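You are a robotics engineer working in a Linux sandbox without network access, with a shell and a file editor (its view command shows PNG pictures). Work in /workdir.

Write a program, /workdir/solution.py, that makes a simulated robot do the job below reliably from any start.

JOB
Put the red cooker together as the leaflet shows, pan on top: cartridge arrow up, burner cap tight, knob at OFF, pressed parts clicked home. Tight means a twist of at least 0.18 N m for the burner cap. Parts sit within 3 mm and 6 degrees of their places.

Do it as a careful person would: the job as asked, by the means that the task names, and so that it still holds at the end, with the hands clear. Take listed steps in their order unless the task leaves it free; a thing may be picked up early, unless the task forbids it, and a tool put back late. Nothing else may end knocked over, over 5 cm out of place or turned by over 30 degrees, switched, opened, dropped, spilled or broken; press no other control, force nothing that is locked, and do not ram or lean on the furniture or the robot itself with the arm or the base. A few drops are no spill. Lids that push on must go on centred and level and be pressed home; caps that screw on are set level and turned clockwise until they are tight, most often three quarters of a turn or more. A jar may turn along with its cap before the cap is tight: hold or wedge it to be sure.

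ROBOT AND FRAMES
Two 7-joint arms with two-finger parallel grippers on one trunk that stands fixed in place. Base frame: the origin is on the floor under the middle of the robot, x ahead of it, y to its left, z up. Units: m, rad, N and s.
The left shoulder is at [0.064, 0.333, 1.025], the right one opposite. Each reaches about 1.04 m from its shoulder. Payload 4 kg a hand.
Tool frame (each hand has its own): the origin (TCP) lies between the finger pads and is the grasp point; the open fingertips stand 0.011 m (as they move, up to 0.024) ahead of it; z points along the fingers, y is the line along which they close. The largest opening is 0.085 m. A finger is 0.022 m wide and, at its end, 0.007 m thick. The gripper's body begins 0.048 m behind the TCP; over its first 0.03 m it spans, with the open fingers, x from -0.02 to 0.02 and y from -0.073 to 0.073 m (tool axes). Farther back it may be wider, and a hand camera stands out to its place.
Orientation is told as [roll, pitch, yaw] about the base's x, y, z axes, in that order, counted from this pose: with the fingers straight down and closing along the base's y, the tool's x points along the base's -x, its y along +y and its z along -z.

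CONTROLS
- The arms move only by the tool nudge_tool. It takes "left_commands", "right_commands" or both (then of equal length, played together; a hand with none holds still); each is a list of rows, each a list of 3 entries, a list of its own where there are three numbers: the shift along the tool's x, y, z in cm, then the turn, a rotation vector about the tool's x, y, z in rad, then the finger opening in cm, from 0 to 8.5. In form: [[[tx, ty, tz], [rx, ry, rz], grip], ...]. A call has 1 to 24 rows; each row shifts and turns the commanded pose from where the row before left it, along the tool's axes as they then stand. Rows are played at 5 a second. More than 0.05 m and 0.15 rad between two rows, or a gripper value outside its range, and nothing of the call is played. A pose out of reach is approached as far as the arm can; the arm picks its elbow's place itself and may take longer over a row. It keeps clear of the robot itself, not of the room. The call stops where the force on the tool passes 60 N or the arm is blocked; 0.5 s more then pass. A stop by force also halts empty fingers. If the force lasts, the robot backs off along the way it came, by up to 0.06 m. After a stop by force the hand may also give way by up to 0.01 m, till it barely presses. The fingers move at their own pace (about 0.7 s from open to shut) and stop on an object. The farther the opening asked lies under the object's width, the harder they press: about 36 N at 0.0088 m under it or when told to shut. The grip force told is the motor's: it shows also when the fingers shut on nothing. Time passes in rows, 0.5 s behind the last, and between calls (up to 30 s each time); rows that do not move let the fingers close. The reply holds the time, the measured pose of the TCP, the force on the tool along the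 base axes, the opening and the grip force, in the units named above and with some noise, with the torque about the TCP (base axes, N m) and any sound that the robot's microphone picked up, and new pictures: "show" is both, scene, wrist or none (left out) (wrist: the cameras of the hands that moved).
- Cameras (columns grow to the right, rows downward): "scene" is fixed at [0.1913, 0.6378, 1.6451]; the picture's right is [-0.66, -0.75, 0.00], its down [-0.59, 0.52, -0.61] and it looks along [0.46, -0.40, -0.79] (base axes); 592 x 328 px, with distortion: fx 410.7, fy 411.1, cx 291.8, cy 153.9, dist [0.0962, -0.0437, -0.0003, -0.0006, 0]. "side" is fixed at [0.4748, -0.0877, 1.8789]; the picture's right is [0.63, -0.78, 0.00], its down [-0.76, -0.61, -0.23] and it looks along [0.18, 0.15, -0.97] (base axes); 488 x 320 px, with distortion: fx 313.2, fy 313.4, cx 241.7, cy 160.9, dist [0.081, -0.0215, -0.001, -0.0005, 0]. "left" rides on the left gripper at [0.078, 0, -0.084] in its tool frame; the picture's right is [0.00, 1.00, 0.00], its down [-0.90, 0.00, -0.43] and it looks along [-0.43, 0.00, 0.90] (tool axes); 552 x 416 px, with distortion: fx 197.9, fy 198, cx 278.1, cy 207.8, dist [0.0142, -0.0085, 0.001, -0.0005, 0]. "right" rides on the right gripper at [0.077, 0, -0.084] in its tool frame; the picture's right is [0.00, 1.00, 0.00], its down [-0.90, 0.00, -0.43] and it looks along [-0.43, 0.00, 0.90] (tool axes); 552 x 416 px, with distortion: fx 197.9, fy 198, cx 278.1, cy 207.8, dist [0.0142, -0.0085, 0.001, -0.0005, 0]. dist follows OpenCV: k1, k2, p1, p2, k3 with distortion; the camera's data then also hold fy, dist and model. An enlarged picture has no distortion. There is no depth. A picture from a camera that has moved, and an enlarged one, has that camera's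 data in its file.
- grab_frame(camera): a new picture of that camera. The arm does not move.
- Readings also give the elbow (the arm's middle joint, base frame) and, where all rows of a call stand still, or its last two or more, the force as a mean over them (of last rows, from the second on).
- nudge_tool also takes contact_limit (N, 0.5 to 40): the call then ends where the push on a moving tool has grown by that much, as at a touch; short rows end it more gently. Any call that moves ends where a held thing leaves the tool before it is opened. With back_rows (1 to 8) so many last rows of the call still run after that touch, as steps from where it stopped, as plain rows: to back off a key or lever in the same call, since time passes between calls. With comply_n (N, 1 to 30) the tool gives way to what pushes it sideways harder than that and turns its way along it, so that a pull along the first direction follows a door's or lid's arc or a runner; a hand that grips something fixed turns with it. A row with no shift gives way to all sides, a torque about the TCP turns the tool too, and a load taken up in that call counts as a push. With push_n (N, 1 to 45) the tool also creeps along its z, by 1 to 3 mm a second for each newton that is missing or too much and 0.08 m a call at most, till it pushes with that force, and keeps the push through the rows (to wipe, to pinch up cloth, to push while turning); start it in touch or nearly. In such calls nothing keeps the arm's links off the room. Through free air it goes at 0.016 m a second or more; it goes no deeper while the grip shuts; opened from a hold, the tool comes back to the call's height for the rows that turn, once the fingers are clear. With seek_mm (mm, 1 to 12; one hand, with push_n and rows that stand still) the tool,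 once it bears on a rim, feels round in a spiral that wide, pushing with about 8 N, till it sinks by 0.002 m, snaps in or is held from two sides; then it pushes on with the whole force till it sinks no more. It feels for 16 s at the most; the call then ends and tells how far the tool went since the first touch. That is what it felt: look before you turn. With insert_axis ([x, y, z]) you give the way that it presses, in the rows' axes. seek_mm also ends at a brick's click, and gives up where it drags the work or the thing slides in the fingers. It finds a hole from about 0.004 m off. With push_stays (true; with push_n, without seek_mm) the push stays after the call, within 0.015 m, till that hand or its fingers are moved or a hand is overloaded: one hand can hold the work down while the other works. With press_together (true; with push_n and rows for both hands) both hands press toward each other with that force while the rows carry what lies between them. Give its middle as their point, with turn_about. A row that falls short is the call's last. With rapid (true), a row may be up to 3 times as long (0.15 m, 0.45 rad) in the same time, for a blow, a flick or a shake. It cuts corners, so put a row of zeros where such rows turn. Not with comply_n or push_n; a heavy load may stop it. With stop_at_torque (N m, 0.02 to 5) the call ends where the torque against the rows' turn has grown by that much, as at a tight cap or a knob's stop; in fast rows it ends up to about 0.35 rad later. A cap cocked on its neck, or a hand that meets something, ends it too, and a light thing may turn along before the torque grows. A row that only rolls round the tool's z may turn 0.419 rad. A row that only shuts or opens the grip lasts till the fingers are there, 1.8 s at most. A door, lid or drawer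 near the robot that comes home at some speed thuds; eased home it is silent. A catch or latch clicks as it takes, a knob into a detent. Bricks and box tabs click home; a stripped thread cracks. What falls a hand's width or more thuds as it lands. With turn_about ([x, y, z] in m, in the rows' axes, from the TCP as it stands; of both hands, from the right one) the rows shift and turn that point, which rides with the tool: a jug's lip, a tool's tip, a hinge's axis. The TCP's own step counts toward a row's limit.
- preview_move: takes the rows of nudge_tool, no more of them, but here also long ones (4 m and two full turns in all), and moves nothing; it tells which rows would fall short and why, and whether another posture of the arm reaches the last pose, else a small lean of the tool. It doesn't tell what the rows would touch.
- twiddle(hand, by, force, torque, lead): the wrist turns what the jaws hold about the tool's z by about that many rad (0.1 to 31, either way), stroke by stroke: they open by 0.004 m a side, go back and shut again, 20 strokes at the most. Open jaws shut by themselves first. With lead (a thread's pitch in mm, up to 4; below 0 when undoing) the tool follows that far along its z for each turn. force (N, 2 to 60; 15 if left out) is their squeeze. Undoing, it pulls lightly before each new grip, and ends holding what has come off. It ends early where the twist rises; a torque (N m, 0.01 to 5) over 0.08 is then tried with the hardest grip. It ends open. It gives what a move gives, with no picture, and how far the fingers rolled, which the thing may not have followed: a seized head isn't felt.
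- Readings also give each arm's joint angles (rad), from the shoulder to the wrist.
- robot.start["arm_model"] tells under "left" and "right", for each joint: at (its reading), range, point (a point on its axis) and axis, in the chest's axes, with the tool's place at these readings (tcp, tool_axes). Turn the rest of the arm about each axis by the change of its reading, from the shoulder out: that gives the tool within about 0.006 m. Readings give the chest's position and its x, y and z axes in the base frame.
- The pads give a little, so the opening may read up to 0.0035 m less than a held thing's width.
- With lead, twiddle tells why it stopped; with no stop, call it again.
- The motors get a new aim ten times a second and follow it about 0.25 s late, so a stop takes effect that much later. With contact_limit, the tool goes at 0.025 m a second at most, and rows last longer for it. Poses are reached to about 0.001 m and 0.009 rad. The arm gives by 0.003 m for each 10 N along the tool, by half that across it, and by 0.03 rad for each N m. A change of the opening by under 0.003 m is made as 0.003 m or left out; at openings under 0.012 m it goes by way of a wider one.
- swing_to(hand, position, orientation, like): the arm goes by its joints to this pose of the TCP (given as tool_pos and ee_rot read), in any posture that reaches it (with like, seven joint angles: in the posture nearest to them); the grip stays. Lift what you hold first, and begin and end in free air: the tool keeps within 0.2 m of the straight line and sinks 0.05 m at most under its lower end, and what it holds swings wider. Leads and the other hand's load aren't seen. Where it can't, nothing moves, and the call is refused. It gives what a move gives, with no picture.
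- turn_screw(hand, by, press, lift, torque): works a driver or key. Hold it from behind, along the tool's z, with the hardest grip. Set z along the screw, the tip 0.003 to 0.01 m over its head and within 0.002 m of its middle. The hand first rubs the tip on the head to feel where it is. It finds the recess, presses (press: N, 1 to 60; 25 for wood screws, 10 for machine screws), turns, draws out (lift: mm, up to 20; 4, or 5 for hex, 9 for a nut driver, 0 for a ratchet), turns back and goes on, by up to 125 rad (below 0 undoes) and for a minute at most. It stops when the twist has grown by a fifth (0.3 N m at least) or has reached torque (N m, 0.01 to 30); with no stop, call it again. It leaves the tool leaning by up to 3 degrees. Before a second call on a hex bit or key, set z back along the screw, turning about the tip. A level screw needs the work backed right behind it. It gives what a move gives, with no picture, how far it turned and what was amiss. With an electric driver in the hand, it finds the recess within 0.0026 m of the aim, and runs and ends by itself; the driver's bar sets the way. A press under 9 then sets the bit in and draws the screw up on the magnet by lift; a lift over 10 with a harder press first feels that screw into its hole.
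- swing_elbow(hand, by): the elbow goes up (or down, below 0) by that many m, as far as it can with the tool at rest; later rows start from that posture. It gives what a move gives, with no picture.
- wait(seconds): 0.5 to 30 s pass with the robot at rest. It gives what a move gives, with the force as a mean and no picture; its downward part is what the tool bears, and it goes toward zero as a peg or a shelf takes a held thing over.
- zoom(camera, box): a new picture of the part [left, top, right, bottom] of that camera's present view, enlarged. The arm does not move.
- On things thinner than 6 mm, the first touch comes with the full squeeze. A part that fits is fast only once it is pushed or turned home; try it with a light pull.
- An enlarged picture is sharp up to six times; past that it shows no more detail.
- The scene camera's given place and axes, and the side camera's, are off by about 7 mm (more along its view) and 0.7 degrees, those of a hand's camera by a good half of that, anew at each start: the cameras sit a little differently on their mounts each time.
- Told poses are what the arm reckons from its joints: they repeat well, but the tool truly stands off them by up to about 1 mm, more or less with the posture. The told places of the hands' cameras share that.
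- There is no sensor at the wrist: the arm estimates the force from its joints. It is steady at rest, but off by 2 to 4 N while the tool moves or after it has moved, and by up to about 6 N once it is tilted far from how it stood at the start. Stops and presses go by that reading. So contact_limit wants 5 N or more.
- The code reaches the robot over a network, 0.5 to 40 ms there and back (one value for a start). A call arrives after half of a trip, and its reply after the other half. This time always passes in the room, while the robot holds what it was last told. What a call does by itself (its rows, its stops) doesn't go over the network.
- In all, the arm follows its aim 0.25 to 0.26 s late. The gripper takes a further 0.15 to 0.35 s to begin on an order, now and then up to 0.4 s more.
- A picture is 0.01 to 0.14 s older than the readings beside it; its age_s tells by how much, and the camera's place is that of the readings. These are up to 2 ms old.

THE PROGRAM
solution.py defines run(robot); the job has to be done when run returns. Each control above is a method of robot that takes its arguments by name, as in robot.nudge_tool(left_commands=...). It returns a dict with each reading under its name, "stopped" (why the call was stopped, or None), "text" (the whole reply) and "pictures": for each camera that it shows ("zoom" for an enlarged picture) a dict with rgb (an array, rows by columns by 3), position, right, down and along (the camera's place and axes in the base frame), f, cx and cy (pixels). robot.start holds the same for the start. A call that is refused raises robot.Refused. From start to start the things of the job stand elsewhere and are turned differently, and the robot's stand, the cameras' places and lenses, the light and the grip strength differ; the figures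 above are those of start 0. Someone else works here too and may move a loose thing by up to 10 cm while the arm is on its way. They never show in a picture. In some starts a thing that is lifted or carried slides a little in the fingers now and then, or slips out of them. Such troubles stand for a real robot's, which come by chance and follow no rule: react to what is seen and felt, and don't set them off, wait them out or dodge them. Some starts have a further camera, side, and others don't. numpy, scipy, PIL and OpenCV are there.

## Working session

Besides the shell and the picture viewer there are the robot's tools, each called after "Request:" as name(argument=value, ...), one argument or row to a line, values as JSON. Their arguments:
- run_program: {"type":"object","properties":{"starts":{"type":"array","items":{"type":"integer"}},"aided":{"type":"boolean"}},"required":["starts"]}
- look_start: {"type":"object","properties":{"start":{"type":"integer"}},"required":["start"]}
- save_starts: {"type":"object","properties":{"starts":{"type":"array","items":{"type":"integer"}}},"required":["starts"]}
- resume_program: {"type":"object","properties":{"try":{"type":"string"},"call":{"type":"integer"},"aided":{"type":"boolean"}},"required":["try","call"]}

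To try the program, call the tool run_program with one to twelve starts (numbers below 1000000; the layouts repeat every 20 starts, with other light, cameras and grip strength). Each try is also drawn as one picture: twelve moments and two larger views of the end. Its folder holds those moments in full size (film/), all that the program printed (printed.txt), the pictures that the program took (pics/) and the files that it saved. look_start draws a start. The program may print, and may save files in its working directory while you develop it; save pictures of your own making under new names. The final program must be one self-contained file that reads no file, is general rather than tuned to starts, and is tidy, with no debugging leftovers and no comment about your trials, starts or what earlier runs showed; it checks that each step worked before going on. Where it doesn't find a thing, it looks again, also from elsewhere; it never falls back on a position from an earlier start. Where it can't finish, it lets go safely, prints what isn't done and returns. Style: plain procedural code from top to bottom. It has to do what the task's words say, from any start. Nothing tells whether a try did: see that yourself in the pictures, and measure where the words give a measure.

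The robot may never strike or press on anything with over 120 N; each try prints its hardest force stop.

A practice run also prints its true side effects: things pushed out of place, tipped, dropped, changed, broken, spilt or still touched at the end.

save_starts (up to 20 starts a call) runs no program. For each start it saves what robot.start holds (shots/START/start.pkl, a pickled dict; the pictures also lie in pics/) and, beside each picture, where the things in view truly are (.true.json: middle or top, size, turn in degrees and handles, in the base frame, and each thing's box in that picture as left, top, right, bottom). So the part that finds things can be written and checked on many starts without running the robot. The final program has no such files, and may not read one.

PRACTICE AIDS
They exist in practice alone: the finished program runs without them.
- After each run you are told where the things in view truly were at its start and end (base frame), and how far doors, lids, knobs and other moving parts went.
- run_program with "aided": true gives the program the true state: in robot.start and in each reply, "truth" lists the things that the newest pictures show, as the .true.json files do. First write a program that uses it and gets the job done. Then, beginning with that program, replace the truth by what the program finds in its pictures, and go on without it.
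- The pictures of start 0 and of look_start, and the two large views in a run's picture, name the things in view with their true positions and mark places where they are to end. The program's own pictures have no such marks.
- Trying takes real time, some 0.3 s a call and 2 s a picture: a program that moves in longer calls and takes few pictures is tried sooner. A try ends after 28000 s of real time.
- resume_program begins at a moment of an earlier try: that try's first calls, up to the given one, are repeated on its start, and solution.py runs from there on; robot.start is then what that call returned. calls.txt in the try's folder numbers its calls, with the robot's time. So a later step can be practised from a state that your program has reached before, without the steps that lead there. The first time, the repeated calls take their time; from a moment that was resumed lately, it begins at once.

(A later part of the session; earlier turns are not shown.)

```bash
cd /workdir; cat src/e_parts.py src/f_fit.py src/g_cal.py
```

```text
# ---------------------------------------------------------------- the cooker's parts (mm)
# A part's z runs along its axis, from its foot. The case and the board have x to their back and y to their left.

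WOOD, GREEN, RED, ORANGE, GOLD, BLUE, DARK, LIGHT = range(8)
BURNER, SOCKET, LOCK_PEG, KNOB_PEG, BAY_AXIS = (0, 55), (-36.5, 55), (-79.6, -65.7), (-77.1, -117.2), -95
DECK, WELL_FLOOR, BOARD_THICKNESS = 60.8, 39.4, 12
RACK = [(-5.5 + 45 * k, 205) for k in range(4)]

PEG = turned((3.9, DECK), (3.9, 71), (2.5, 74.6)) + outline((3.9, DECK), (3.9, 71)) + rings((2.5, 74.6))
CASE = (block((-102, 102), (-42, 150), (7, WELL_FLOOR)) + block((-60, 60), (-100, 100), (0, 7))
        + block((-102, -86), (-42, 150), (7, DECK)) + block((86, 102), (-42, 150), (7, DECK))
        + block((-86, 86), (141, 150), (7, DECK)) + block((-86, 86), (-42, -31), (7, DECK))
        + block((-102, -56.5), (-150, -42), (7, DECK)) + block((92.5, 102), (-150, -42), (7, DECK))
        + block((-56.5, 92.5), (-150, -148), (7, 46)) + block((-56.5, 92.5), (-148, -142), (7, 38))
        + block((-56.5, 92.5), (-48, -42), (7, 38)) + block((-56.5, 92.5), (-150, -42), (7, 11))
        + loop(*[(x, y, DECK) for x, y in ((92.5, -150), (101.7, -150), (101.7, 150), (-101.7, 150),
                                           (-101.7, -150), (-56.5, -150), (-56.5, -42), (92.5, -42))])
        + oblong((-86, 86), (-31, 141), DECK) + oblong((-86, 86), (-31, 141), WELL_FLOOR)
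        + oblong((-101.7, 101.7), (-150, 150), 7)
        + [piece for x in (-101.7, 101.7) for y in (-150, 150) for piece in line((x, y, 7), (x, y, DECK))]
        + at(turned((22, WELL_FLOOR), (22, 45)) + turned((9, 45), (9, 67), (7, 71)) + turned((4, 71), (4, 81), (3, 83))
             + outline((9, 45), (9, 67)) + outline((4, 71), (4, 81))
             + rings((22, WELL_FLOOR), (22, 45.3), (7, 71), (3, 83)), (*BURNER, 0))
        + at(turned((9.2, WELL_FLOOR), (9.2, 48.5)) + outline((9.2, WELL_FLOOR), (9.2, 48))
             + rings((8.7, 49), (7.5, 49)), (*SOCKET, 0))
        + at(PEG, (*LOCK_PEG, 0)) + at(PEG, (*KNOB_PEG, 0))
        + painted(RED, line((97, -145, DECK), (97, 146, DECK), (-97, 146, DECK), (-97, -145, DECK))
                  + line((-65, -145, DECK), (-65, -37, DECK), (90, -37, DECK)))
        + painted(LIGHT, oblong((-65, 65), (-10, 120), WELL_FLOOR)))

BOARD = (block((-165, 165), (-460, 460), (-BOARD_THICKNESS, 0)) + oblong((-165, 165), (-460, 460), 0)
         + painted(WOOD, oblong((-155, 155), (-450, 450), 0)) + painted(GREEN, oblong((-180, 180), (-475, 475), -BOARD_THICKNESS)))
FIXTURES = ([piece for x, y in RACK for piece in block((x - 5.5, x + 5.5), (y - 30, y + 9), (0, 10))]
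            + at(turned((10.5, 0), (10.5, 14)), (-61, 210, 0))
            + [piece for y in (-277, -217) for piece in block((-118, -52), (y - 5, y + 5), (0, 25))])
LEAFLET_SIDE = solid([(x, y, z) for x, z in ((228, 0), (228, 45), (300, 250), (310, 0)) for y in (-300, 300)])

PIN = (turned((4.8, 0), (6, 2), (6, 32), (4.1, 35)) + turned((1.2, 35), (1.2, 40))
       + outline((4.8, 0), (6, 2), (6, 32), (4.1, 35)) + outline((1.2, 35), (1.2, 40)) + rings((4.8, 0), (4.1, 35), (1.2, 40))
       + painted(LIGHT, rings((6, 6), (6, 17), (6, 28), (3, 35))))
DRUM = (turned((26, 0), (26, 26)) + outline((26, 0), (26, 25)) + rings((26, 0), (25.6, 26), (9.7, 26), (9.7, 0))
        + painted(LIGHT, rings((18, 26), (18, 0))))
CAP = (turned((26.7, 0), (27.8, 1), (27.8, 14.5), (3, 16.5)) + outline((27.7, 1), (27.7, 14)) + rings((27.7, 1), (27.7, 12.5), (27.3, 14.8))
       + painted(GOLD, rings((21, 15.5), (10, 16.5), (18, 0))))
LEVER = (turned((9, 0), (9, 24)) + outline((9, 0.5), (9, 23.5)) + rings((8.6, 0), (4.6, 0), (8.6, 24), (9, 14.8))
         + painted(BLUE, rings((9, 4), (9, 20), (5, 24), (7, 0))))
KNOB = (turned((16, 0), (16, 14)) + outline((16, 0.8), (16, 13)) + rings((15.9, 0.7), (15.8, 13.2), (4.6, 0))
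        + block((-14.9, 14.9), (-4.8, 4.8), (14, 27.3)) + oblong((-14.7, 14.7), (-4.6, 4.6), 27.2)
        + [piece for x in (-14.7, 14.7) for y in (-4.7, 4.7) for piece in line((x, y, 15), (x, y, 26))]
        + oblong((2, 16), (-1.8, 1.8), 28) + line((16.2, -1.8, 28), (16.2, -1.8, 6)) + line((16.2, 1.8, 28), (16.2, 1.8, 6))
        + painted(DARK, rings((16, 7), (11, 0)) + line((-13, 0, 27.4), (0, 0, 27.4)) + line((-15, 0, 16), (-15, 0, 25)))
        + painted(LIGHT, line((3, 0, 28), (15, 0, 28)) + line((16.2, 0, 26), (16.2, 0, 8))))

FLANGE = [(93, -86, 15), (93, 86, 15), (91, 91, 15), (86, 93, 15)]
SLOT = (block((60, 97), (-5.5, 5.5), (0, 12)) + oblong((63, 94), (-2.5, 2.5), 12) + oblong((60, 97), (-5.5, 5.5), 12))
PLATE = (round_about(block((80, 93), (-90, 90), (13, 15)) + block((79, 83), (-80, 80), (0, 14)) + line(*FLANGE), 4)
         + round_about(solid([(r * np.cos(a), r * np.sin(a), z) for r in (48, 80) for a in (-0.2, 0.2) for z in (0, 2.5)]), 16)
         + round_about(block((36, 83), (36, 83), (0, 2.5)) + block((70, 83), (-40, 40), (0, 2.5)), 4)
         + round_about(SLOT, 4, 45) + rings((47.2, 2.5)) + painted(DARK, oblong((-87, 87), (-87, 87), 15) + rings((56, 2.5))))

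PRONG_SIDE = [(-4, 0), (-4, 15), (-10, 15), (-10, 0), (-16, 0), (-16, 26), (-33, 39), (-33, 45), (24, 45), (27, 50), (33, 50),
              (30, 15), (26, 15), (26, 0)]
PRONG = (sheet_metal([(-16, 15), (30, 15), (32.5, 45), (-16, 45)], 2) + sheet_metal([(-16, 26), (-16, 45), (-33, 45), (-33, 39)], 2)
         + sheet_metal([(24, 45), (27, 50), (33, 50), (32.5, 45)], 2)
         + block((-16, -10), (-2, 2), (0, 15)) + block((-4, 26), (-2, 2), (0, 15))
         + [piece for y in (-2, 2) for piece in loop(*[(x, y, z) for x, z in PRONG_SIDE])]
         + [piece for x, z in PRONG_SIDE for piece in line((x, -1.5, z), (x, 1.5, z)) * 2]
         + painted(LIGHT, line((-32, 0, 45), (22, 0, 45))))

ARROW = [(0, -3.3, 5), (0, -3.3, 77.5), (-1.3, -9.5, 77.5), (0, 0, 98.3), (-1.3, 9.5, 77.5), (0, 3.3, 77.5), (0, 3.3, 5)]
CARTRIDGE = (turned((32.5, 0), (32.5, 104), (14, 121)) + turned((14, 121), (16.3, 126)) + turned((2, 126), (2, 135))
             + outline((32.5, 0), (32.5, 103.7)) + outline((2, 127), (2, 135))
             + rings((32.5, 0), (32.5, 4.3), (32.5, 98.4), (16.3, 125.4))
             + painted(ORANGE, rings((32.5, 9), (32.5, 94)))
             + at(line(*ARROW) + painted(LIGHT, line((0, 0, 6), (0, 0, 92))), (32.5, 0, 0)))

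HOOD = (block((-72.3, 72.3), (-50.8, 50.8), (24, 47)) + block((70, 72.3), (-50.8, 50.8), (0, 47))
        + block((-70.1, 72.3), (-50.8, -48), (0, 47)) + block((-70.1, 72.3), (48, 50.8), (0, 47))
        + block((-21.5, 21.5), (-7.7, 7.7), (47, 62.5)) + oblong((-21.5, 21.5), (-7.7, 7.7), 62)
        + oblong((-21.5, 21.5), (-7.7, 7.7), 47) + oblong((-72.3, 72.3), (-50.8, 50.8), 47)
        + line((-70.1, -50.8, 0), (72.3, -50.8, 0), (72.3, 50.8, 0), (-70.1, 50.8, 0)) + line((-72.3, -50.8, 24), (-72.3, 50.8, 24))
        + [piece for y in (-50.8, 50.8) for piece in line((72.3, y, 0), (72.3, y, 47))
           + line((-72.3, y, 47), (-72.3, y, 24), (-70.1, y, 24), (-70.1, y, 0))]
        + painted(RED, oblong((-62, 62), (-41, 41), 47) + line((72.3, -40, 8), (72.3, 40, 8)))
        + painted(DARK, line((-18, 0, 62.5), (18, 0, 62.5))))

BOWL = (turned((55, 0), (56, 3))
        + round_about(solid([(r * np.cos(a), r * np.sin(a), z) for r, z in ((55.4, 0), (57, 0), (57.7, 65.5), (60.2, 65.5))
                             for a in (-np.pi / 24, np.pi / 24)]), 24)
        + rings((60.2, 65.5), (57.1, 65.5), (56.9, 1), (54.7, 3.1)) + outline((56.9, 1), (60.2, 65.5)))
HANDLE = at(turned((8.4, 0), (10.5, 45), (10.5, 112)) + outline((8.4, 0), (10.5, 45), (10.5, 112)) + rings((10.5, 112))
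            + painted(DARK, rings((9.5, 25), (10.5, 50), (10.5, 75), (10.5, 100))), (57.4, 0, 57.4), (0, 74.2, 0))

# Each shape, and how far apart (mm) its edges are sampled.
SHAPES = {"case": (CASE, 5), "board": (BOARD, 12), "fixtures": (FIXTURES + LEAFLET_SIDE, 5), "pin": (PIN, 1.5), "drum": (DRUM, 3),
          "cap": (CAP, 3), "plate": (PLATE, 4), "prong": (PRONG, 2), "cartridge": (CARTRIDGE, 4), "hood": (HOOD, 4),
          "lever": (LEVER, 1.5), "knob": (KNOB, 2), "pan": (BOWL + HANDLE, 5), "bowl": (BOWL, 5), "handle": (HANDLE, 3)}
MODELS = {kind: model(*shape) for kind, shape in SHAPES.items()}
MODELS["fixtures"]["fine within"] = 0.33


# ---------------------------------------------------------------- fitting shapes to pictures

def hand_in(view):
    return hand_model(round(view["opening"] / MM), False), view["tool"]


def hidden(points, eye, shape, pose):
    """Which points the shape hides from the eye."""
    back = inverse(pose)
    eye, points = carry(back, eye), carry(back, points)
    way = unit(eye - points)
    along = np.maximum(((shape["middle"] - points) * way).sum(1, keepdims=True), 0)
    near = np.linalg.norm(points + along * way - shape["middle"], axis=1) < shape["radius"]
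    covered = np.zeros(len(points), bool)
    if near.any():
        normals, offsets = shape["planes"][:, :3], shape["planes"][:, 3] + 0.25 * MM
        start = points[near] @ normals.T + offsets
        rate = eye @ normals.T + offsets - start
        share = -start / np.where(abs(rate) < 1e-9, 1e-9, rate)
        enter = np.maximum.reduceat(np.where(rate <= -1e-9, share, 0.004), shape["first"], axis=1)
        leave = np.minimum.reduceat(np.where(rate > -1e-9, share, 1), shape["first"], axis=1)
        covered[near] = (enter < leave).any(1)
    return covered


def edge_points(shape, pose, eye):
    """Points and tangents of the shape's lines and of its cones' outlines as seen from the eye."""
    points, tangents = [shape["points"]], [shape["tangents"]]
    local, last_end, last_angle = carry(inverse(pose), eye), None, None
    for ends, radii, shares in shape["cones"]:
        length = np.linalg.norm(ends[1] - ends[0])
        axis = (ends[1] - ends[0]) / length
        height = (local - ends[0]) @ axis
        across = local - ends[0] - height * axis
        cosine = (radii[0] + (radii[1] - radii[0]) * height / length) / (np.linalg.norm(across) + 1e-9)
        angle, x, y = np.arccos(np.clip(cosine, -1, 1)), unit(across), np.cross(axis, unit(across))
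        for side in (-1, 1):
            if abs(cosine) < 0.95:
                a, b = ends + radii[:, None] * (cosine * x + side * np.sin(angle) * y)
                points.append(a + shares * (b - a))
                tangents.append(np.tile(unit(b - a), (len(shares), 1)))
            if last_end == (*ends[0], radii[0]):
                arc = side * np.arange(min(angle, last_angle) + 0.1, max(angle, last_angle), 0.25)[:, None]
                points.append(ends[0] + radii[0] * (np.cos(arc) * x + np.sin(arc) * y))
                tangents.append(np.cos(arc) * y - np.sin(arc) * x)
        last_end, last_angle = (*ends[1], radii[1]), angle
    return carry(pose, np.vstack(points)), np.vstack(tangents) @ pose[:3, :3].T


def in_sight(view, shape, points, others):
    """Which of a shape's points lie in the picture, hidden neither by the other things nor by the hand and its load."""
    pixels, camera = project(view, points), camera_pose(view)
    keep = ((pixels > 4) & (pixels < np.array(view["rgb"].shape[1::-1]) - 5)).all(1)
    keep &= (points - camera[:3, 3]) @ camera[:3, 2] > 0.02
    for other in [*others] + [near for near in (hand_in(view), *view["loads"]) if near[0] is not shape]:
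        keep[keep] = ~hidden(points[keep], camera[:3, 3], *other)
    return keep


def facing_edges(view, shape, pose):
    """The edge points that face the camera, and their normals in the picture."""
    eye = camera_pose(view)[:3, 3]
    points, tangents = edge_points(shape, pose, eye)
    keep = ~hidden(points, eye, shape, pose) & (np.linalg.norm(np.cross(tangents, unit(points - eye)), axis=1) > 0.2)
    along = unit(project(view, points[keep] + 1e-4 * tangents[keep]) - project(view, points[keep]))
    return points[keep], along[:, ::-1] * [1, -1]


def facing_spots(view, shape, pose):
    spots = carry(pose, shape["spots"])
    keep = ~hidden(spots, camera_pose(view)[:3, 3], shape, pose)
    return spots[keep], shape["colours"][keep]


def sample(image, pixels):
    flat = np.asarray(pixels, np.float32).reshape(len(pixels), -1, 2)
    values = cv2.remap(image, flat, None, cv2.INTER_LINEAR, borderMode=cv2.BORDER_REPLICATE)
    return values.reshape(*np.shape(pixels)[:-1], -1)


def shades(view):
    if "shades" not in view:
        view["shades"] = np.log(cv2.GaussianBlur(view["rgb"].astype(np.float32), (0, 0), 0.8) + 25)
    return view["shades"]


def tints(rgb):
    red, green, blue = np.moveaxis(np.log(cv2.blur(rgb.astype(np.float32), (3, 3)) + 12), 2, 0)
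    return red - green, blue - green


def ramp(values, none, full):
    return np.clip((values - none) / (full - none), 0, 1)


def as_bytes(maps):
    return (255 * np.array(maps)).astype(np.uint8)


def colours(view):
    """How well each pixel goes with each of the named colours."""
    if "colours" not in view:
        red, blue = (tint - cast for tint, cast in zip(tints(view["rgb"]), S["cast"][view["hand"]]))
        level, strength = view["rgb"].mean(2), np.hypot(red, blue)
        green = ramp(red, -0.04, -0.11) * ramp(blue, 0.08, 0)
        view["colours"] = as_bytes([
            ramp(blue, -0.16, -0.24) * ramp(blue, -0.62, -0.5) * ramp(red, 0.03, 0.1) * ramp(red, 0.48, 0.38), green,
            ramp(red + blue, 0.15, 0.35) * ramp(red, 0.15, 0.3), ramp(red, 0.33, 0.43) * ramp(blue, -0.35, -0.5),
            ramp(red + blue, -0.22, -0.38) * ramp(blue, -0.35, -0.5) * ramp(red, 0.56, 0.48), ramp(blue - red, 0.25, 0.45),
            ramp(level, 105, 70) * ramp(strength, 0.4, 0.25) * (1 - green * ramp(level, 40, 60)),
            ramp(level, 70, 105) * ramp(strength, 0.27, 0.17) * (1 - green)])
    return view["colours"]


def look_up(maps, layers, pixels):
    """Values (0 to 1) of stacked byte maps at the nearest pixels, and zero outside the picture."""
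    columns, rows = np.moveaxis(np.rint(pixels).astype(np.int32), -1, 0)
    inside = (columns >= 0) & (columns < maps.shape[2]) & (rows >= 0) & (rows < maps.shape[1])
    return maps.ravel().take((layers * maps.shape[1] + rows) * maps.shape[2] + columns, mode="clip") * inside / np.float32(255)


def edges_across(view, pixels, normals, reach):
    """Offsets and strengths (0 to 1) of the best few picture edges along each normal."""
    steps = np.arange(-reach - 2, reach + 3)
    along = normals[:, None, None, ::-1] * [1, -1] * np.array([-3, -1.5, 0, 1.5, 3])[:, None]
    grid = pixels[:, None, None] + normals[:, None, None] * steps[:, None, None] + along
    profile = sample(shades(view), grid).mean(2)
    slope = np.linalg.norm(profile[:, 2:] - profile[:, :-2], axis=2)
    before, middle, after = slope[:, :-2], slope[:, 1:-1], slope[:, 2:]
    peaks = np.where((middle >= before) & (middle > after), middle, 0)
    offsets = steps[2:-2] + 0.5 * (before - after) / np.minimum(before - 2 * middle + after, -1e-6) * (peaks > 0)
    best = np.argsort(-peaks, axis=1)[:, :6]
    peaks = np.take_along_axis(peaks, best, 1)
    return np.take_along_axis(offsets, best, 1), peaks ** 2 / (peaks ** 2 + 0.1 ** 2)


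def measure_edges(view, shape, pose, others, reach):
    """Edge candidates in metres across each model edge, and the direction in which each is measured."""
    points, normals = facing_edges(view, shape, pose)
    keep = in_sight(view, shape, points, others)
    if keep.sum() < 6:
        return None
    points, normals, camera = points[keep], normals[keep], camera_pose(view)
    local = carry(inverse(camera), points)
    scale = view["f"] / local[:, 2]
    offsets, strengths = edges_across(view, project(view, points), normals, int(np.clip(reach * scale.mean(), 4, 40)))
    ways = np.c_[normals, -(normals * local[:, :2]).sum(1) / local[:, 2]] @ camera[:3, :3].T
    return {"points": points, "ways": ways, "offsets": offsets / scale[:, None], "strengths": strengths,
            "pixel": 1 / scale, "unseen": (~keep).sum()}


def leverage(measure, middle, axes):
    """How the measured edges move as the thing shifts along the axes and turns about them."""
    return np.c_[measure["ways"] @ axes, np.cross(measure["points"] - middle, measure["ways"]) @ axes]


def nudged(pose, change, middle, axes):
    return frame(middle + axes @ change[:3], turn(axes @ change[3:])) @ frame(-middle) @ pose


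def solve_edges(measures, slopes, leeway, prior, reach):
    """The change of the unknowns that brings most model edges onto picture edges."""
    offsets, strengths, pixel = (np.concatenate([m[key] for m in measures]) for key in ("offsets", "strengths", "pixel"))
    slopes, change, weight = np.vstack(slopes), np.zeros(len(prior)), np.diag(leeway ** -2.0)
    share = np.concatenate([np.full(len(m["pixel"]), min(1, 40 / len(m["pixel"]))) for m in measures])
    for width in reach * np.array([0.5, 0.4, 0.3, 0.22, 0.16, 0.12, 0.09, 0.07]):
        blur = np.maximum(width, np.hypot(pixel, 0.15 * MM))
        miss = offsets - (slopes @ change)[:, None]
        belief = strengths * np.exp(-0.5 * (miss / blur[:, None]) ** 2)
        total = belief.sum(1)
        trust = share * total / (total + 0.15) / (pixel ** 2 + (0.2 * MM) ** 2)
        pull = (belief * miss).sum(1) / (total + 1e-12)
        change += np.linalg.solve((slopes.T * trust) @ slopes + weight, slopes.T @ (trust * pull) - weight @ (prior + change))
    return change


def likeness(shape, poses, views, others):
    """How well the views show the shape's edges and colours at the poses, from 0 to 1."""
    hits, count, paint = 0, 5, {}
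    for view, pose in zip(views, poses):
        measure = measure_edges(view, shape, pose, others, 1.5 * MM)
        if measure:
            blur = np.hypot(1.2 * measure["pixel"], 0.35 * MM)[:, None]
            weights = 1 - 0.85 * (unit(measure["ways"]) @ view.get("fixed along", np.zeros(3))) ** 2
            hits += weights @ (measure["strengths"] * np.exp(-0.5 * (measure["offsets"] / blur) ** 2)).max(1)
            count += weights.sum() + min(0.1 * measure["unseen"], 10) * weights.mean()
        spots, names = facing_spots(view, shape, pose)
        keep = in_sight(view, shape, spots, others)
        for name, value in zip(names[keep], look_up(colours(view), names[keep], project(view, spots[keep]))):
            paint.setdefault(name, []).append(value)
    shares = [(np.sum(values) + 0.7) / (len(values) + 1) for values in paint.values()]
    return float(hits / count * (0.5 + 0.5 * np.mean(shares or [0.7])))


def fit(shape, pose, views, slack, others=(), reaches=(6, 3, 1.5), axes=np.eye(3), anchor=None, pivot=None):
    """Refine a pose on the views' edges. `slack` gives its leeway from `anchor` along and about `axes` at `pivot` (mm, degrees).

    Earlier views may shift a little against the last, as the arm's readings do. Returns the pose and its likeness.
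    """
    anchor, pivot = pose if anchor is None else anchor, shape["middle"] if pivot is None else pivot
    leeway = np.r_[np.multiply(slack, [MM] * 3 + [DEG] * 3), np.full(3 * len(views) - 3, 0.5 * MM), np.full(3, 1e-6)]
    drift = np.zeros((len(views), 3))
    for reach in reaches:
        middle, measures, slopes = carry(pose, pivot), [], []
        for k, view in enumerate(views):
            measure = measure_edges(view, shape, shifted(pose, drift[k]), others, reach * MM)
            if measure:
                slope = np.zeros((len(measure["ways"]), len(leeway)))
                slope[:, :6] = leverage(measure, middle, axes)
                slope[:, 6 + 3 * k:9 + 3 * k] = measure["ways"]
                measures.append(measure)
                slopes.append(slope)
        if not measures:
            return pose, 0.0
        prior = np.r_[(middle - carry(anchor, pivot)) @ axes, turn_vector(pose @ inverse(anchor)) @ axes, drift.ravel()]
        change = solve_edges(measures, slopes, leeway, prior, reach * MM)
        pose = nudged(pose, change[:6], middle, axes)
        drift += change[6:].reshape(-1, 3)
    return pose, likeness(shape, [shifted(pose, shift) for shift in drift], views, others)


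def edge_maps(view, tolerance):
    """For eight directions, how strong an edge lies within `tolerance` pixels of each pixel."""
    reach = int(np.clip(round(tolerance), 1, 25))
    across, down = (cv2.Sobel(shades(view), cv2.CV_32F, dx, 1 - dx, scale=0.25) for dx in (1, 0))
    xx, xy, yy = (np.einsum("ijk,ijk->ij", a, b) for a, b in ((across, across), (across, down), (down, down)))
    angles = np.arange(8, dtype=np.float32)[:, None, None] * np.float32(np.pi / 8)
    power = np.maximum(np.cos(angles) ** 2 * xx + np.sin(2 * angles) * xy + np.sin(angles) ** 2 * yy, 0)
    strength = as_bytes(power / (power + 0.17 ** 2) * np.square(np.square(power / (power.max(0) + 1e-9))))
    disc = cv2.getStructuringElement(cv2.MORPH_ELLIPSE, (2 * reach + 1,) * 2)
    return np.array([cv2.blur(cv2.dilate(layer, disc), (reach | 1,) * 2) for layer in strength])


def scan(view, shape, poses, shifts, tolerance):
    """A rough likeness for each of the poses moved by each of the shifts."""
    back, mean = inverse(camera_pose(view)), shifts.mean(0)
    moved = ((shifts - mean) @ back[:3, :3].T).astype(np.float32)[:, None]
    distance = carry(back @ shifted(poses[0], mean), shape["middle"])[2]
    edges, scores = edge_maps(view, tolerance * view["f"] / max(distance, 0.05)), []

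    def values(maps, layers, points, most):
        thin = slice(None, None, len(points) // most + 1)
        local = carry(back, points[thin]).astype(np.float32) + moved
        pixels = np.float32(view["f"]) * local[..., :2] / np.maximum(local[..., 2:], 0.01) + np.float32(view["centre"])
        return look_up(maps, layers[thin], pixels).sum(1) / max(local.shape[1], 1)

    for pose in poses:
        points, normals = facing_edges(view, shape, shifted(pose, mean))
        spots, names = facing_spots(view, shape, shifted(pose, mean))
        paint = [values(colours(view), names[names == name], spots[names == name], 24) for name in set(names)]
        directions = np.rint(np.arctan2(normals[:, 1], normals[:, 0]) * 8 / np.pi).astype(int) % 8
        scores.append(values(edges, directions, points, 70) * (0.3 + 0.7 * np.mean(paint or [0.7], axis=0)))
    return np.array(scores)


def grid(*steps):
    return np.array(list(itertools.product(*steps)), float)


# ---------------------------------------------------------------- where the hand cameras really sit

def pad_views(hand):
    return [look(hand, carry(tool_pose(hand), ball((0, side * 46 * MM, -8 * MM), 0.03))) for side in (1, -1)]


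def mount_from_pads(hand, pads):
    """Shift the camera's mount so that the finger pads show where they are."""
    shape, tool = hand_in(pads[0])
    shifts = grid(*[np.arange(-12, 13, 1.5) * MM] * 3)
    scores = sum(scan(view, shape, [tool], shifts, 1.2 * MM)[0] for view in pads)
    fits = [fit(shape, shifted(tool, shifts[k]), pads, (3, 3, 3, 0.5, 0.5, 0.5), reaches=(3, 1.5, 1.5))
            for k in np.argsort(-scores)[:10]]
    seen, _ = max(fits, key=lambda found: found[1])
    S["mount"][hand] = inverse(seen) @ tool @ S["mount"][hand]


def tune_mount(hand, pads, views, case):
    """Fit the camera's mount and the case's pose together, on the pads and on several views of the case."""
    leeway = np.r_[[3 * MM] * 3, [0.7 * DEG] * 3, [5 * MM] * 3, [0.05 * DEG] * 2, DEG,
                   np.tile([0.4 * MM] * 3 + [0.1 * DEG] * 3, len(views))]
    state = np.zeros(len(leeway))
    for reach in (6, 4, 3, 2, 1.5):
        measures, slopes = [], []
        for k, view in enumerate(views + pads):
            tool, own = view["tool"], slice(12 + 6 * k, 18 + 6 * k)
            if k < len(views):
                measure = measure_edges(view, MODELS["case"], nudged(case, state[own], tool[:3, 3], np.eye(3)), (), reach * MM)
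            else:
                measure = measure_edges(view, *hand_in(view), (), 1.5 * MM)
            if measure:
                slope = np.zeros((len(measure["ways"]), len(leeway)))
                slope[:, :6] = -leverage(measure, tool[:3, 3], tool[:3, :3])
                if k < len(views):
                    slope[:, 6:12] = leverage(measure, case[:3, 3], np.eye(3))
                    slope[:, own] = leverage(measure, tool[:3, 3], np.eye(3))
                measures.append(measure)
                slopes.append(slope)
        change = solve_edges(measures, slopes, leeway, state, reach * MM)
        state += change
        S["mount"][hand] = frame(change[:3], turn(change[3:6])) @ S["mount"][hand]
        case = nudged(case, change[6:12], case[:3, 3], np.eye(3))
    return case


def note_cast(hand, views):
    """The camera's colour cast, from the wood of the board."""
    red, blue = np.concatenate([np.reshape(tints(view["rgb"]), (2, -1)) for view in views], axis=1)
    wood = np.hypot(red - 0.22, blue + 0.32) < 0.17
    if wood.mean() > 0.03:
        S["cast"][hand] = (np.median(red[wood]) - 0.22, np.median(blue[wood]) + 0.32)
    for view in views:
        view.pop("colours", None)
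```

```bash
cd /workdir; cat src/h_find.py src/i_travel.py src/k_locate.py
```

```text
# ---------------------------------------------------------------- finding things

def yaws(count, span=360):
    return [turn(EZ * k * span * DEG / count) for k in range(count)]


def leaning(degrees, turns, count=8):
    return [turn(heading(k * 2 * np.pi / count) * degrees * DEG) @ axes for k in range(count) for axes in turns]


def lying(count, rolls=1):
    return [yaw @ turn(EY * -np.pi / 2) @ roll for yaw in yaws(count) for roll in yaws(rolls)]


UPRIGHT, UPSIDE_DOWN = [np.eye(3)], [turn(EX * np.pi)]
ON_EITHER_FACE = [yaw @ turn(EX * side * np.pi / 2) for side in (-1, 1) for yaw in yaws(36)]
# For each kind: its main colour, the step of the search (mm), and the ways it may rest.
SEARCH = {"case": (RED, 8, yaws(60)), "plate": (DARK, 7, yaws(15, 90)), "hood": (RED, 6, yaws(36)),
          "cartridge": (ORANGE, 6, lying(30, 6) + yaws(4)), "pan": ([DARK, LIGHT], 7, UPRIGHT + leaning(18, UPRIGHT) + leaning(36, UPRIGHT, 20)),
          "prong": ([DARK, LIGHT], 3, yaws(36) + ON_EITHER_FACE),
          "drum": (LIGHT, 3, UPRIGHT + leaning(22, UPRIGHT) + lying(18)[:9]),
          "cap": (GOLD, 3, UPRIGHT + leaning(22, UPRIGHT)),
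          "knob": (DARK, 3, yaws(18) + leaning(30, yaws(12)) + lying(18, 8)),
          "lever": (BLUE, 2.5, lying(18) + UPRIGHT + UPSIDE_DOWN + leaning(60, UPRIGHT) + leaning(120, UPRIGHT)),
          "pin": (LIGHT, 2.5, lying(24) + UPRIGHT)}
PRONGS = [f"prong {k + 1}" for k in range(4)]


def kind_of(thing):
    return thing.split()[0]


def shape_of(thing):
    return S["cooker"] if thing == "case" else MODELS[kind_of(thing)]


def body_of(thing):
    """What a search goes by: of the pan only the bowl, as its handle is looked for afterwards."""
    return MODELS["bowl"] if thing == "pan" else shape_of(thing)


def middle_of(thing):
    return carry(S["where"][thing], shape_of(thing)["middle"])


def others_than(*things):
    return [(shape_of(name), pose) for name, pose in S["where"].items() if name not in (*things, "board")]


def ground(points, margin=0):
    """Height of the board or the table under each point."""
    board = S["where"]["board"]
    beside = (abs(carry(inverse(board), points)[..., :2]) - margin > [0.165, 0.46]).any(-1)
    return board[2, 3] - BOARD_THICKNESS * MM * beside


def support(points, thing):
    """Height of the highest broad thing under each point."""
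    height = ground(points)
    for name in {"case", "plate", "hood"} & set(S["where"]) - {thing}:
        surface = carry(S["where"][name], cloud(shape_of(name)))
        _, near = cKDTree(surface[:, :2]).query(points[:, :2], 16, distance_upper_bound=3 * MM)
        height = np.maximum(height, np.r_[surface[:, 2], 0][near].max(1))
    return height


def taken(points, thing):
    """Which points lie within the outlines of the other known things, seen from above."""
    inside = np.zeros(len(points), bool)
    for name in set(S["where"]) - {thing, "board", "fixtures", "pan"}:
        sides = ConvexHull(carry(S["where"][name], shape_of(name)["corners"])[:, :2]).equations
        inside |= (points[:, :2] @ sides[:, :2].T + sides[:, 2] < 0).all(1)
    return inside


def resting(shape, axes):
    """The pose with these axes that rests on the origin."""
    return frame(-np.r_[(axes @ shape["middle"])[:2], (shape["corners"] @ axes[2]).min()], axes)


def guesses(thing, view, centre, half, on_top):
    """The likeliest rough poses of a thing within `half` of `centre`, with their scores."""
    shape, (colour, step, rests) = body_of(thing), SEARCH[kind_of(thing)]
    places = centre + grid(*[np.arange(-reach, reach, step * MM) for reach in half], [0])
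    places = places[in_sight(view, shape, places, ())]
    if len(places) == 0:
        return []
    places[:, 2] = support(places, thing)
    middles = places + EZ * min(abs(shape["corners"] - shape["middle"]).max(0).min(), 0.03)
    size = view["f"] * shape["radius"] / np.linalg.norm(middles.mean(0) - camera_pose(view)[:3, 3])
    share = cv2.blur(colours(view)[np.ravel(colour)].max(0), (int(1.4 * size) | 1,) * 2)
    likely = look_up(share[None], 0, project(view, middles)) > (0.02 if kind_of(thing) == "prong" else 0.06)
    places = places[likely & (on_top | ~taken(places, thing))]
    for name in set(PRONGS) & set(S["where"]) - {thing} if kind_of(thing) == "prong" else ():
        places = places[np.linalg.norm((places - middle_of(name))[:, :2], axis=1) > 0.015]
    if len(places) == 0:
        return []
    poses = [resting(shape, axes) for axes in rests]
    scores = scan(view, shape, poses, places, 0.7 * step * MM)
    return [(shifted(poses[k], places[scores[k].argmax()]), scores[k].max()) for k in np.argsort(-scores.max(1))[:12]]


def best_first(finds):
    return sorted(finds, key=lambda found: -found[1])


def distinct(thing, finds, most):
    """The best of the (pose, score) finds that differ from each other."""
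    kept, shape = [], body_of(thing)
    for found in best_first(finds):
        apart = [np.linalg.norm(carry(found[0] - other[0], shape["corners"]), axis=1).mean() for other in kept]
        if min(apart, default=1) > 0.3 * shape["radius"]:
            kept.append(found)
    return kept[:most]


def grounded(thing, finds, leeway):
    """Those of the finds that neither sink into the table nor hang high over it."""
    corners = [carry(pose, body_of(thing)["corners"]) for pose, _ in finds]
    heights = [(points[:, 2] - ground(points, -leeway)).min() for points in corners]
    return best_first(found for found, height in zip(finds, heights) if -leeway < height < 0.13)


def other_ways(thing, pose, views):
    """Poses that look much like this one; for the pan, those in which the views seem to show its handle."""
    if thing == "pan":
        ways = [pose @ spin(angle * DEG) for angle in range(0, 360, 3)]
        scores = sum(scan(view, MODELS["handle"], ways, np.zeros((1, 3)), 3 * MM)[:, 0] for view in views)
        return [ways[k] for k in np.argsort(-scores)[:4]]
    middle = shape_of(thing)["middle"]
    turns = {"pin": [EX], "lever": [EX], "knob": [EZ], "hood": [EZ], "prong": [EZ]}.get(kind_of(thing), [])
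    return [pose @ frame(middle, turn(axis * np.pi)) @ frame(-middle) for axis in turns]


def witnesses(thing, pose, view, views):
    """The view, after the two nearest others that show the thing from elsewhere."""
    shape, others = body_of(thing), others_than(thing)
    middle = carry(pose, [shape["middle"]])
    seeing = [other for other in views if np.linalg.norm(other["tool"] - view["tool"]) > 0.05 and in_sight(other, shape, middle, others)[0]]
    return sorted(seeing, key=lambda other: np.linalg.norm(middle - other["tool"][:3, 3]))[:2] + [view]


def spot_in(thing, views, centre, half, on_top=False, wider=()):
    """The best few poses that one of the views suggests and the wider ones bear out, with their likenesses."""
    rough = [(*guess, view) for view in views for guess in guesses(thing, view, centre, half, on_top)]
    shape, others, step, finds = body_of(thing), others_than(thing), SEARCH[kind_of(thing)][1], []
    for pose, _, view in distinct(thing, rough, 8):
        pose, _ = fit(shape, pose, [view], (step, step, 3, 10, 10, 10), others, (1.5 * step, step, 2.5))
        seeing = witnesses(thing, pose, view, wider or views)
        found = fit(shape, pose, seeing, (3, 3, 6, 8, 8, 8), others, (step, 2.5, 1.5))
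        finds += [found] if thing != "pan" else [fit(shape_of(thing), way, seeing, (2,) * 6, others, (3, 1.5))
                                                 for way in other_ways(thing, found[0], seeing)[:2]]
    return distinct(thing, grounded(thing, finds, 0.03 if thing == "case" else 0.009), 4)


def best_pose(thing, views, centre, half, known):
    """The pose that agrees best with all of the views, and its likeness."""
    others, step = others_than(thing), SEARCH[kind_of(thing)][1]
    rough = [guess for view in views for guess in guesses(thing, view, centre, (half, half), True)]
    slack, reaches = (6, 6, 6, 15, 15, 15), (2 * step, 1.5 * step, step, 2, 1.5)
    seeds = [known, *(pose for pose, _ in distinct(thing, rough, 6))]
    finds = grounded(thing, [fit(body_of(thing), seed, views, slack, others, reaches) for seed in seeds], 0.005)
    ways = [way for pose, _ in finds[:1] for way in (pose, *other_ways(thing, pose, views))]
    finds = [fit(shape_of(thing), way, views, slack, others, (4, 2.5, 1.5)) for way in ways]
    return max(finds, key=lambda found: found[1] + 0.02 * (np.linalg.norm(found[0] - known) < 0.5), default=(known, 0))


def board_pose(views, case):
    """The board, which the case stands on."""
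    shape, shifts = MODELS["board"], grid(*[np.arange(-0.14, 0.14, 0.007)] * 2, [0])
    poses = [frame(case[:3, 3], turn(EZ * angle)) for angle in np.arange(-8, 9, 2) * DEG]
    scores = sum(scan(view, shape, poses, shifts, 6 * MM) for view in views)
    turned_by, moved_by = np.unravel_index(scores.argmax(), scores.shape)
    return fit(shape, shifted(poses[turned_by], shifts[moved_by]), views, (8, 8, 0.01, 0.01, 0.01, 2), others_than(), (12, 6, 3))


# ---------------------------------------------------------------- keeping clear

def obstacles(*but):
    return cKDTree(np.vstack([-EZ] + [carry(pose, cloud(shape)) for shape, pose in others_than(*but)]), balanced_tree=False)


def gap(shape, pose, things, most, over_ground):
    """How far a shape stays from the things, up to `most`; zero if it is not that far over the ground."""
    points = carry(pose, cloud(shape))
    if (points[:, 2] - ground(points, 1.5 * MM)).min() < over_ground:
        return 0
    return min(things.query(points, distance_upper_bound=most)[0].min(), most)


def hand_shape(width):
    return hand_model(round(width / MM), True)


def hand_gap(hand, pose, things, most):
    """The same for a hand as it now is, with what it holds."""
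    parts = [(hand_shape(opening(hand)), pose)] + [(shape_of(thing), pose @ held) for thing, held in S["held"].items()]
    return min(gap(shape, place, things, most, 0.4 * most) for shape, place in parts)


def parking_pose(hand):
    return frame((0.45, 0.55 if hand == "left" else -0.5, 1.08), tool_axes(np.zeros(3), 0))


def routes(hand, start, goal):
    """Ways from pose to pose, the lowest first."""
    yield [goal]
    low, high = sorted((start[2, 3], goal[2, 3]))
    for level in sorted({low + 0.03, high, high + 0.025, high + 0.05, high + 0.08, high + 0.12, high + 0.18}):
        ends = [within_reach(hand, shifted(pose, EZ * max(level - pose[2, 3], 0))) for pose in (start, goal)]
        yield [*ends, goal]
        twists = [lean_and_twist(hand, pose)[1] for pose in ends]
        yield [ends[0], *(within_reach(hand, frame(pose[:3, 3], tool_axes(np.zeros(3), twist))) for pose, twist in zip(ends, twists)), ends[1], goal]


def travel(hand, goal):
    """Take a hand to a pose in free air, by a way that is within reach and clear of all that is known."""
    if S["hand"] != hand:
        travel(S["hand"], parking_pose(S["hand"]))
        S["hand"] = hand
    things, start, wanted = obstacles(), tool_pose(hand), 0.018 if S["held"] else 0.03
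    needed = min(hand_gap(hand, pose, things, wanted) for pose in (start, goal))
    best = (-np.inf, None)
    for ends in routes(hand, start, goal):
        poses = [pose for a, b in zip([start, *ends], ends) for pose in path_between(hand, a, b, 0.03)]
        away = [min(np.linalg.norm(pose[:3, 3] - end[:3, 3]) for end in (start, goal)) for pose in poses]
        spare = 0.02 * min(reach_margin(hand, np.array(poses)).min() + 0.05, 0)
        for pose, distance in zip(poses, away):
            spare = min(spare, hand_gap(hand, pose, things, wanted) - min(wanted, 0.8 * needed + 0.2 * distance))
            if spare < best[0]:
                break
        best = max(best, (spare, poses), key=lambda item: item[0])
        if spare > -1e-6:
            break
    return follow(hand, best[1])


# ---------------------------------------------------------------- looking closely

def viewpoints(hand, thing, pose, radius):
    """Tool poses from which the hand's camera sees the thing, with their lines of sight and merits."""
    shape, others = shape_of(thing), others_than(thing)
    middle, points = carry(pose, shape["middle"]), carry(pose, cloud(shape)[::len(cloud(shape)) // 40 + 1])
    here, found = tool_pose(hand), []
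    for slant, azimuth in grid(np.array([10, 25, 40]) * DEG, np.arange(12) * np.pi / 6):
        poses = np.array([looking_pose(hand, middle, 0.175 + 0.75 * radius, slant, azimuth, azimuth + k * np.pi / 4) for k in range(8)])
        twists = np.array([lean_and_twist(hand, tool)[1] for tool in poses]) - lean_and_twist(hand, here)[1]
        margins = reach_margin(hand, poses)
        merits = np.where(margins > 0.1, 0.3 * margins - poses[:, 2, 2] - 0.08 * abs(twists), -np.inf)
        if np.isfinite(merits.max()):
            view = {"hand": hand, "tool": poses[merits.argmax()], "opening": opening(hand)}
            eye = camera_pose(view)[:3, 3]
            covered = np.any([hidden(points, eye, *other) for other in [*others, hand_in(view)]], axis=0)
            end_on = abs(unit(middle - eye) @ pose[:3, 0]) * (thing == "hood")
            found.append((merits.max() - 2 * covered.mean() + 2 * end_on, view["tool"], unit(middle - eye)))
    return found


def close_views(hand, thing, pose, radii, count=2):
    """Pictures of a thing from well apart, from each place one for each of the radii."""
    choices, things, views, sights = viewpoints(hand, thing, pose, radii[0]), obstacles(), [], []
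    while choices and len(sights) < count:
        apart = [min([angle_between(choice[2], sight) for sight in sights] + [50 * DEG]) for choice in choices]
        _, tool, sight = choices.pop(int(np.argmax([choice[0] + 1.5 * angle for choice, angle in zip(choices, apart)])))
        if hand_gap(hand, tool, things, 0.02) >= 0.02 and travel(hand, tool):
            views += [look(hand, ball(carry(pose, shape_of(thing)["middle"]), radius)) for radius in radii]
            sights.append(sight)
    return views


# ---------------------------------------------------------------- keeping track of things

WORK_AREA = np.array([0.69, 0.1, 0.75])
SURVEY_STANDS = [(0, 0), (-0.06, 0.2), (0.08, -0.1), (0.04, 0.08)]
LARGEST_FIRST = ("plate", "hood", "cartridge", "pan", "drum", "cap", "knob", "lever", "pin")
# The likeness from which a find is worth a closer look, and that from which it is believed.
LIKELY, BELIEVED = 0.3, 0.42


def join_up():
    """From here on, the case and the parts seated on it count as one shape."""
    pieces = [piece for name, offset in S["seated"].items() for piece in placed(SHAPES[kind_of(name)][0], offset)]
    S["cooker"] = model(CASE + pieces, 4)


def nearest_hand(point):
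    return min(HANDS, key=lambda hand: np.linalg.norm(point - shoulder(hand)) - 0.06 * (hand == S["hand"]))


def overview(hand, y, outward):
    """One wide picture and three closer ones of a stretch of the table."""
    middle = np.array([WORK_AREA[0], y, WORK_AREA[2]])
    travel(hand, looking_pose(hand, middle + (outward - 0.145) * EX, 0.42, 6 * DEG, 0, 0))
    corners = grid((-0.105, 0.105), (-0.14, 0.14), [0])
    return look(hand, ball(middle, 0.3)), [look(hand, middle + x * EX + corners) for x in (-0.16, 0, 0.16)]


def survey(sideways, outward):
    stops = (("right", -0.42), ("right", -0.21), ("left", 0), ("left", 0.21), ("left", 0.42))
    views = [overview(hand, WORK_AREA[1] + y + sideways, outward) for hand, y in stops]
    return [wide for wide, _ in views], [tile for _, tiles in views for tile in tiles]


def spot(thing, wides, tiles, on_top=False):
    """Where a survey's pictures seem to show a thing, the likeliest place first."""
    views = wides if shape_of(thing)["radius"] > 0.06 else tiles
    return spot_in(thing, views, S["where"]["board"][:3, 3] - 0.03 * EX, (0.24, 0.66), on_top, wides)


def level_fit(pose, views, height_slack, turn_slack=2):
    """Fit the case, which stands level."""
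    pose = frame(pose[:3, 3]) @ spin(bearing(pose[:3, 0]))
    return fit(shape_of("case"), pose, views, (6, 6, height_slack, 0.02, 0.02, turn_slack), others_than("case"), (8, 4, 2, 1.5))


def refit_case(views, near):
    """Fit the case anew. False if the pictures do not show it near that pose."""
    on_board = shifted(near, EZ * (S["where"]["board"] - near)[2, 3])
    case, score = level_fit(on_board, views, 0.5, 0.4 if S["held"] else 2)
    if score > BELIEVED:
        S["where"]["case"] = case
    return score > BELIEVED


def find_case():
    """Look for the case round the place where it last was."""
    case = S["where"]["case"]
    views = close_views(S["hand"], "case", case, [0.26])
    return any(refit_case(views, pose) for pose, _ in [*spot_in("case", views, case[:3, 3], (0.15, 0.15)), (case, 0)])


def misfit(thing):
    """How far a part is from its seat: sideways and up (m), and turned (rad)."""
    pose, middle = S["where"][thing], shape_of(thing)["middle"]
    goals = alike(thing, seat_of(thing))
    turned_by = min(np.linalg.norm(turn_vector(inverse(goal) @ pose)) for goal in goals)
    if kind_of(thing) in ROUND:
        turned_by = angle_between(pose[:3, 2], EZ)
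    shift = carry(pose, middle) - carry(goals[0], middle)
    return np.linalg.norm(shift[:2]), shift[2], turned_by


def true_up(hand, pads):
    """Tune a hand's camera on the case. False if the case does not show in the same place in all of the pictures."""
    mount, views = S["mount"][hand], close_views(hand, "case", S["where"]["case"], [0.15], 3)
    if not views:
        return False
    seeds = [shifted(S["where"]["case"], EZ * rise * MM) for rise in (-8, 0, 8)]
    case = tune_mount(hand, pads, views, best_first(level_fit(seed, views, 5) for seed in seeds)[0][0])
    if min(fit(MODELS["case"], case, [view], (0.5,) * 3 + (0.1,) * 3)[1] for view in views) < 0.5:
        S["mount"][hand] = mount
        return False
    S["where"]["case"] = case
    return True


def find_cooker(wides, tiles, pads):
    """Find the case, true up both cameras on it, and find the board with its rack of prongs."""
    for hand in HANDS:
        note_cast(hand, [view for view in wides if view["hand"] == hand])
    for pose, _ in spot("case", wides, tiles)[:1]:
        S["where"]["case"] = pose
        if all(true_up(hand, pads[hand]) for hand in HANDS):
            S["where"]["board"] = S["where"]["fixtures"] = board_pose(wides, S["where"]["case"])[0]
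            S["where"].update({name: S["where"]["board"] @ seat(x, y, 0, -90) for name, (x, y) in zip(PRONGS, RACK)})
            return True
    return False


def take_stock():
    """Survey the table until the cooker and all of its parts are found. False if the cooker is not."""
    S["where"]["board"], found = frame(WORK_AREA), False
    for hand in HANDS:
        swing_arm(hand, parking_pose(hand))
    pads = {hand: pad_views(hand) for hand in HANDS}
    for hand in HANDS:
        mount_from_pads(hand, pads[hand])
    for stand in SURVEY_STANDS:
        wides, tiles = survey(*stand)
        found = found or find_cooker(wides, tiles, pads)
        for thing in [thing for thing in LARGEST_FIRST if found and thing not in S["where"]]:
            S["where"].update({thing: pose for pose, score in spot(thing, wides, tiles)[:1] if score > BELIEVED})
        if set(SEATS) <= set(S["where"]):
            break
    return found


def look_at(thing):
    """Fit a part to two pictures from close by, and the case too if it is on it. None if the part is not there."""
    pose, middle = S["where"][thing], middle_of(thing)
    radii = [shape_of(thing)["radius"] + 0.02] + [0.15] * bool(misfit(thing)[0] < 0.02)
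    views = close_views(nearest_hand(middle), thing, pose, radii)
    close = views[::len(radii)]
    pose, score = best_pose(thing, close, np.r_[middle[:2], ground(middle)], 0.03, pose) if views else (pose, 0)
    if score > BELIEVED:
        S["where"][thing] = pose
    if len(radii) > 1 and views and not refit_case(views, S["where"]["case"]):
        find_case()
    return close if score > BELIEVED else None


def search_near(thing):
    """Where a part seems to be, round the place where it last was."""
    middle = middle_of(thing)
    centre = np.r_[middle[:2], ground(middle)]
    views = close_views(nearest_hand(middle), thing, shifted(S["where"][thing], centre - middle), [0.15])
    return spot_in(thing, views, centre, (0.14, 0.14), True)


def look_at_each(thing, finds):
    """Look closely at the likely finds until one of them is the part."""
    for pose, score in finds:
        S["where"][thing] = pose
        views = score > LIKELY and look_at(thing)
        if views:
            return views
    S["where"].pop(thing, None)
    return None


def locate(thing):
    """Find a part: where it last was, near there, or anywhere. Returns the close pictures of it."""
    views = thing in S["where"] and (look_at(thing) or look_at_each(thing, search_near(thing)))
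    for stand in SURVEY_STANDS[1:]:
        views = views or look_at_each(thing, spot(thing, *survey(*stand), True))
    return views
```

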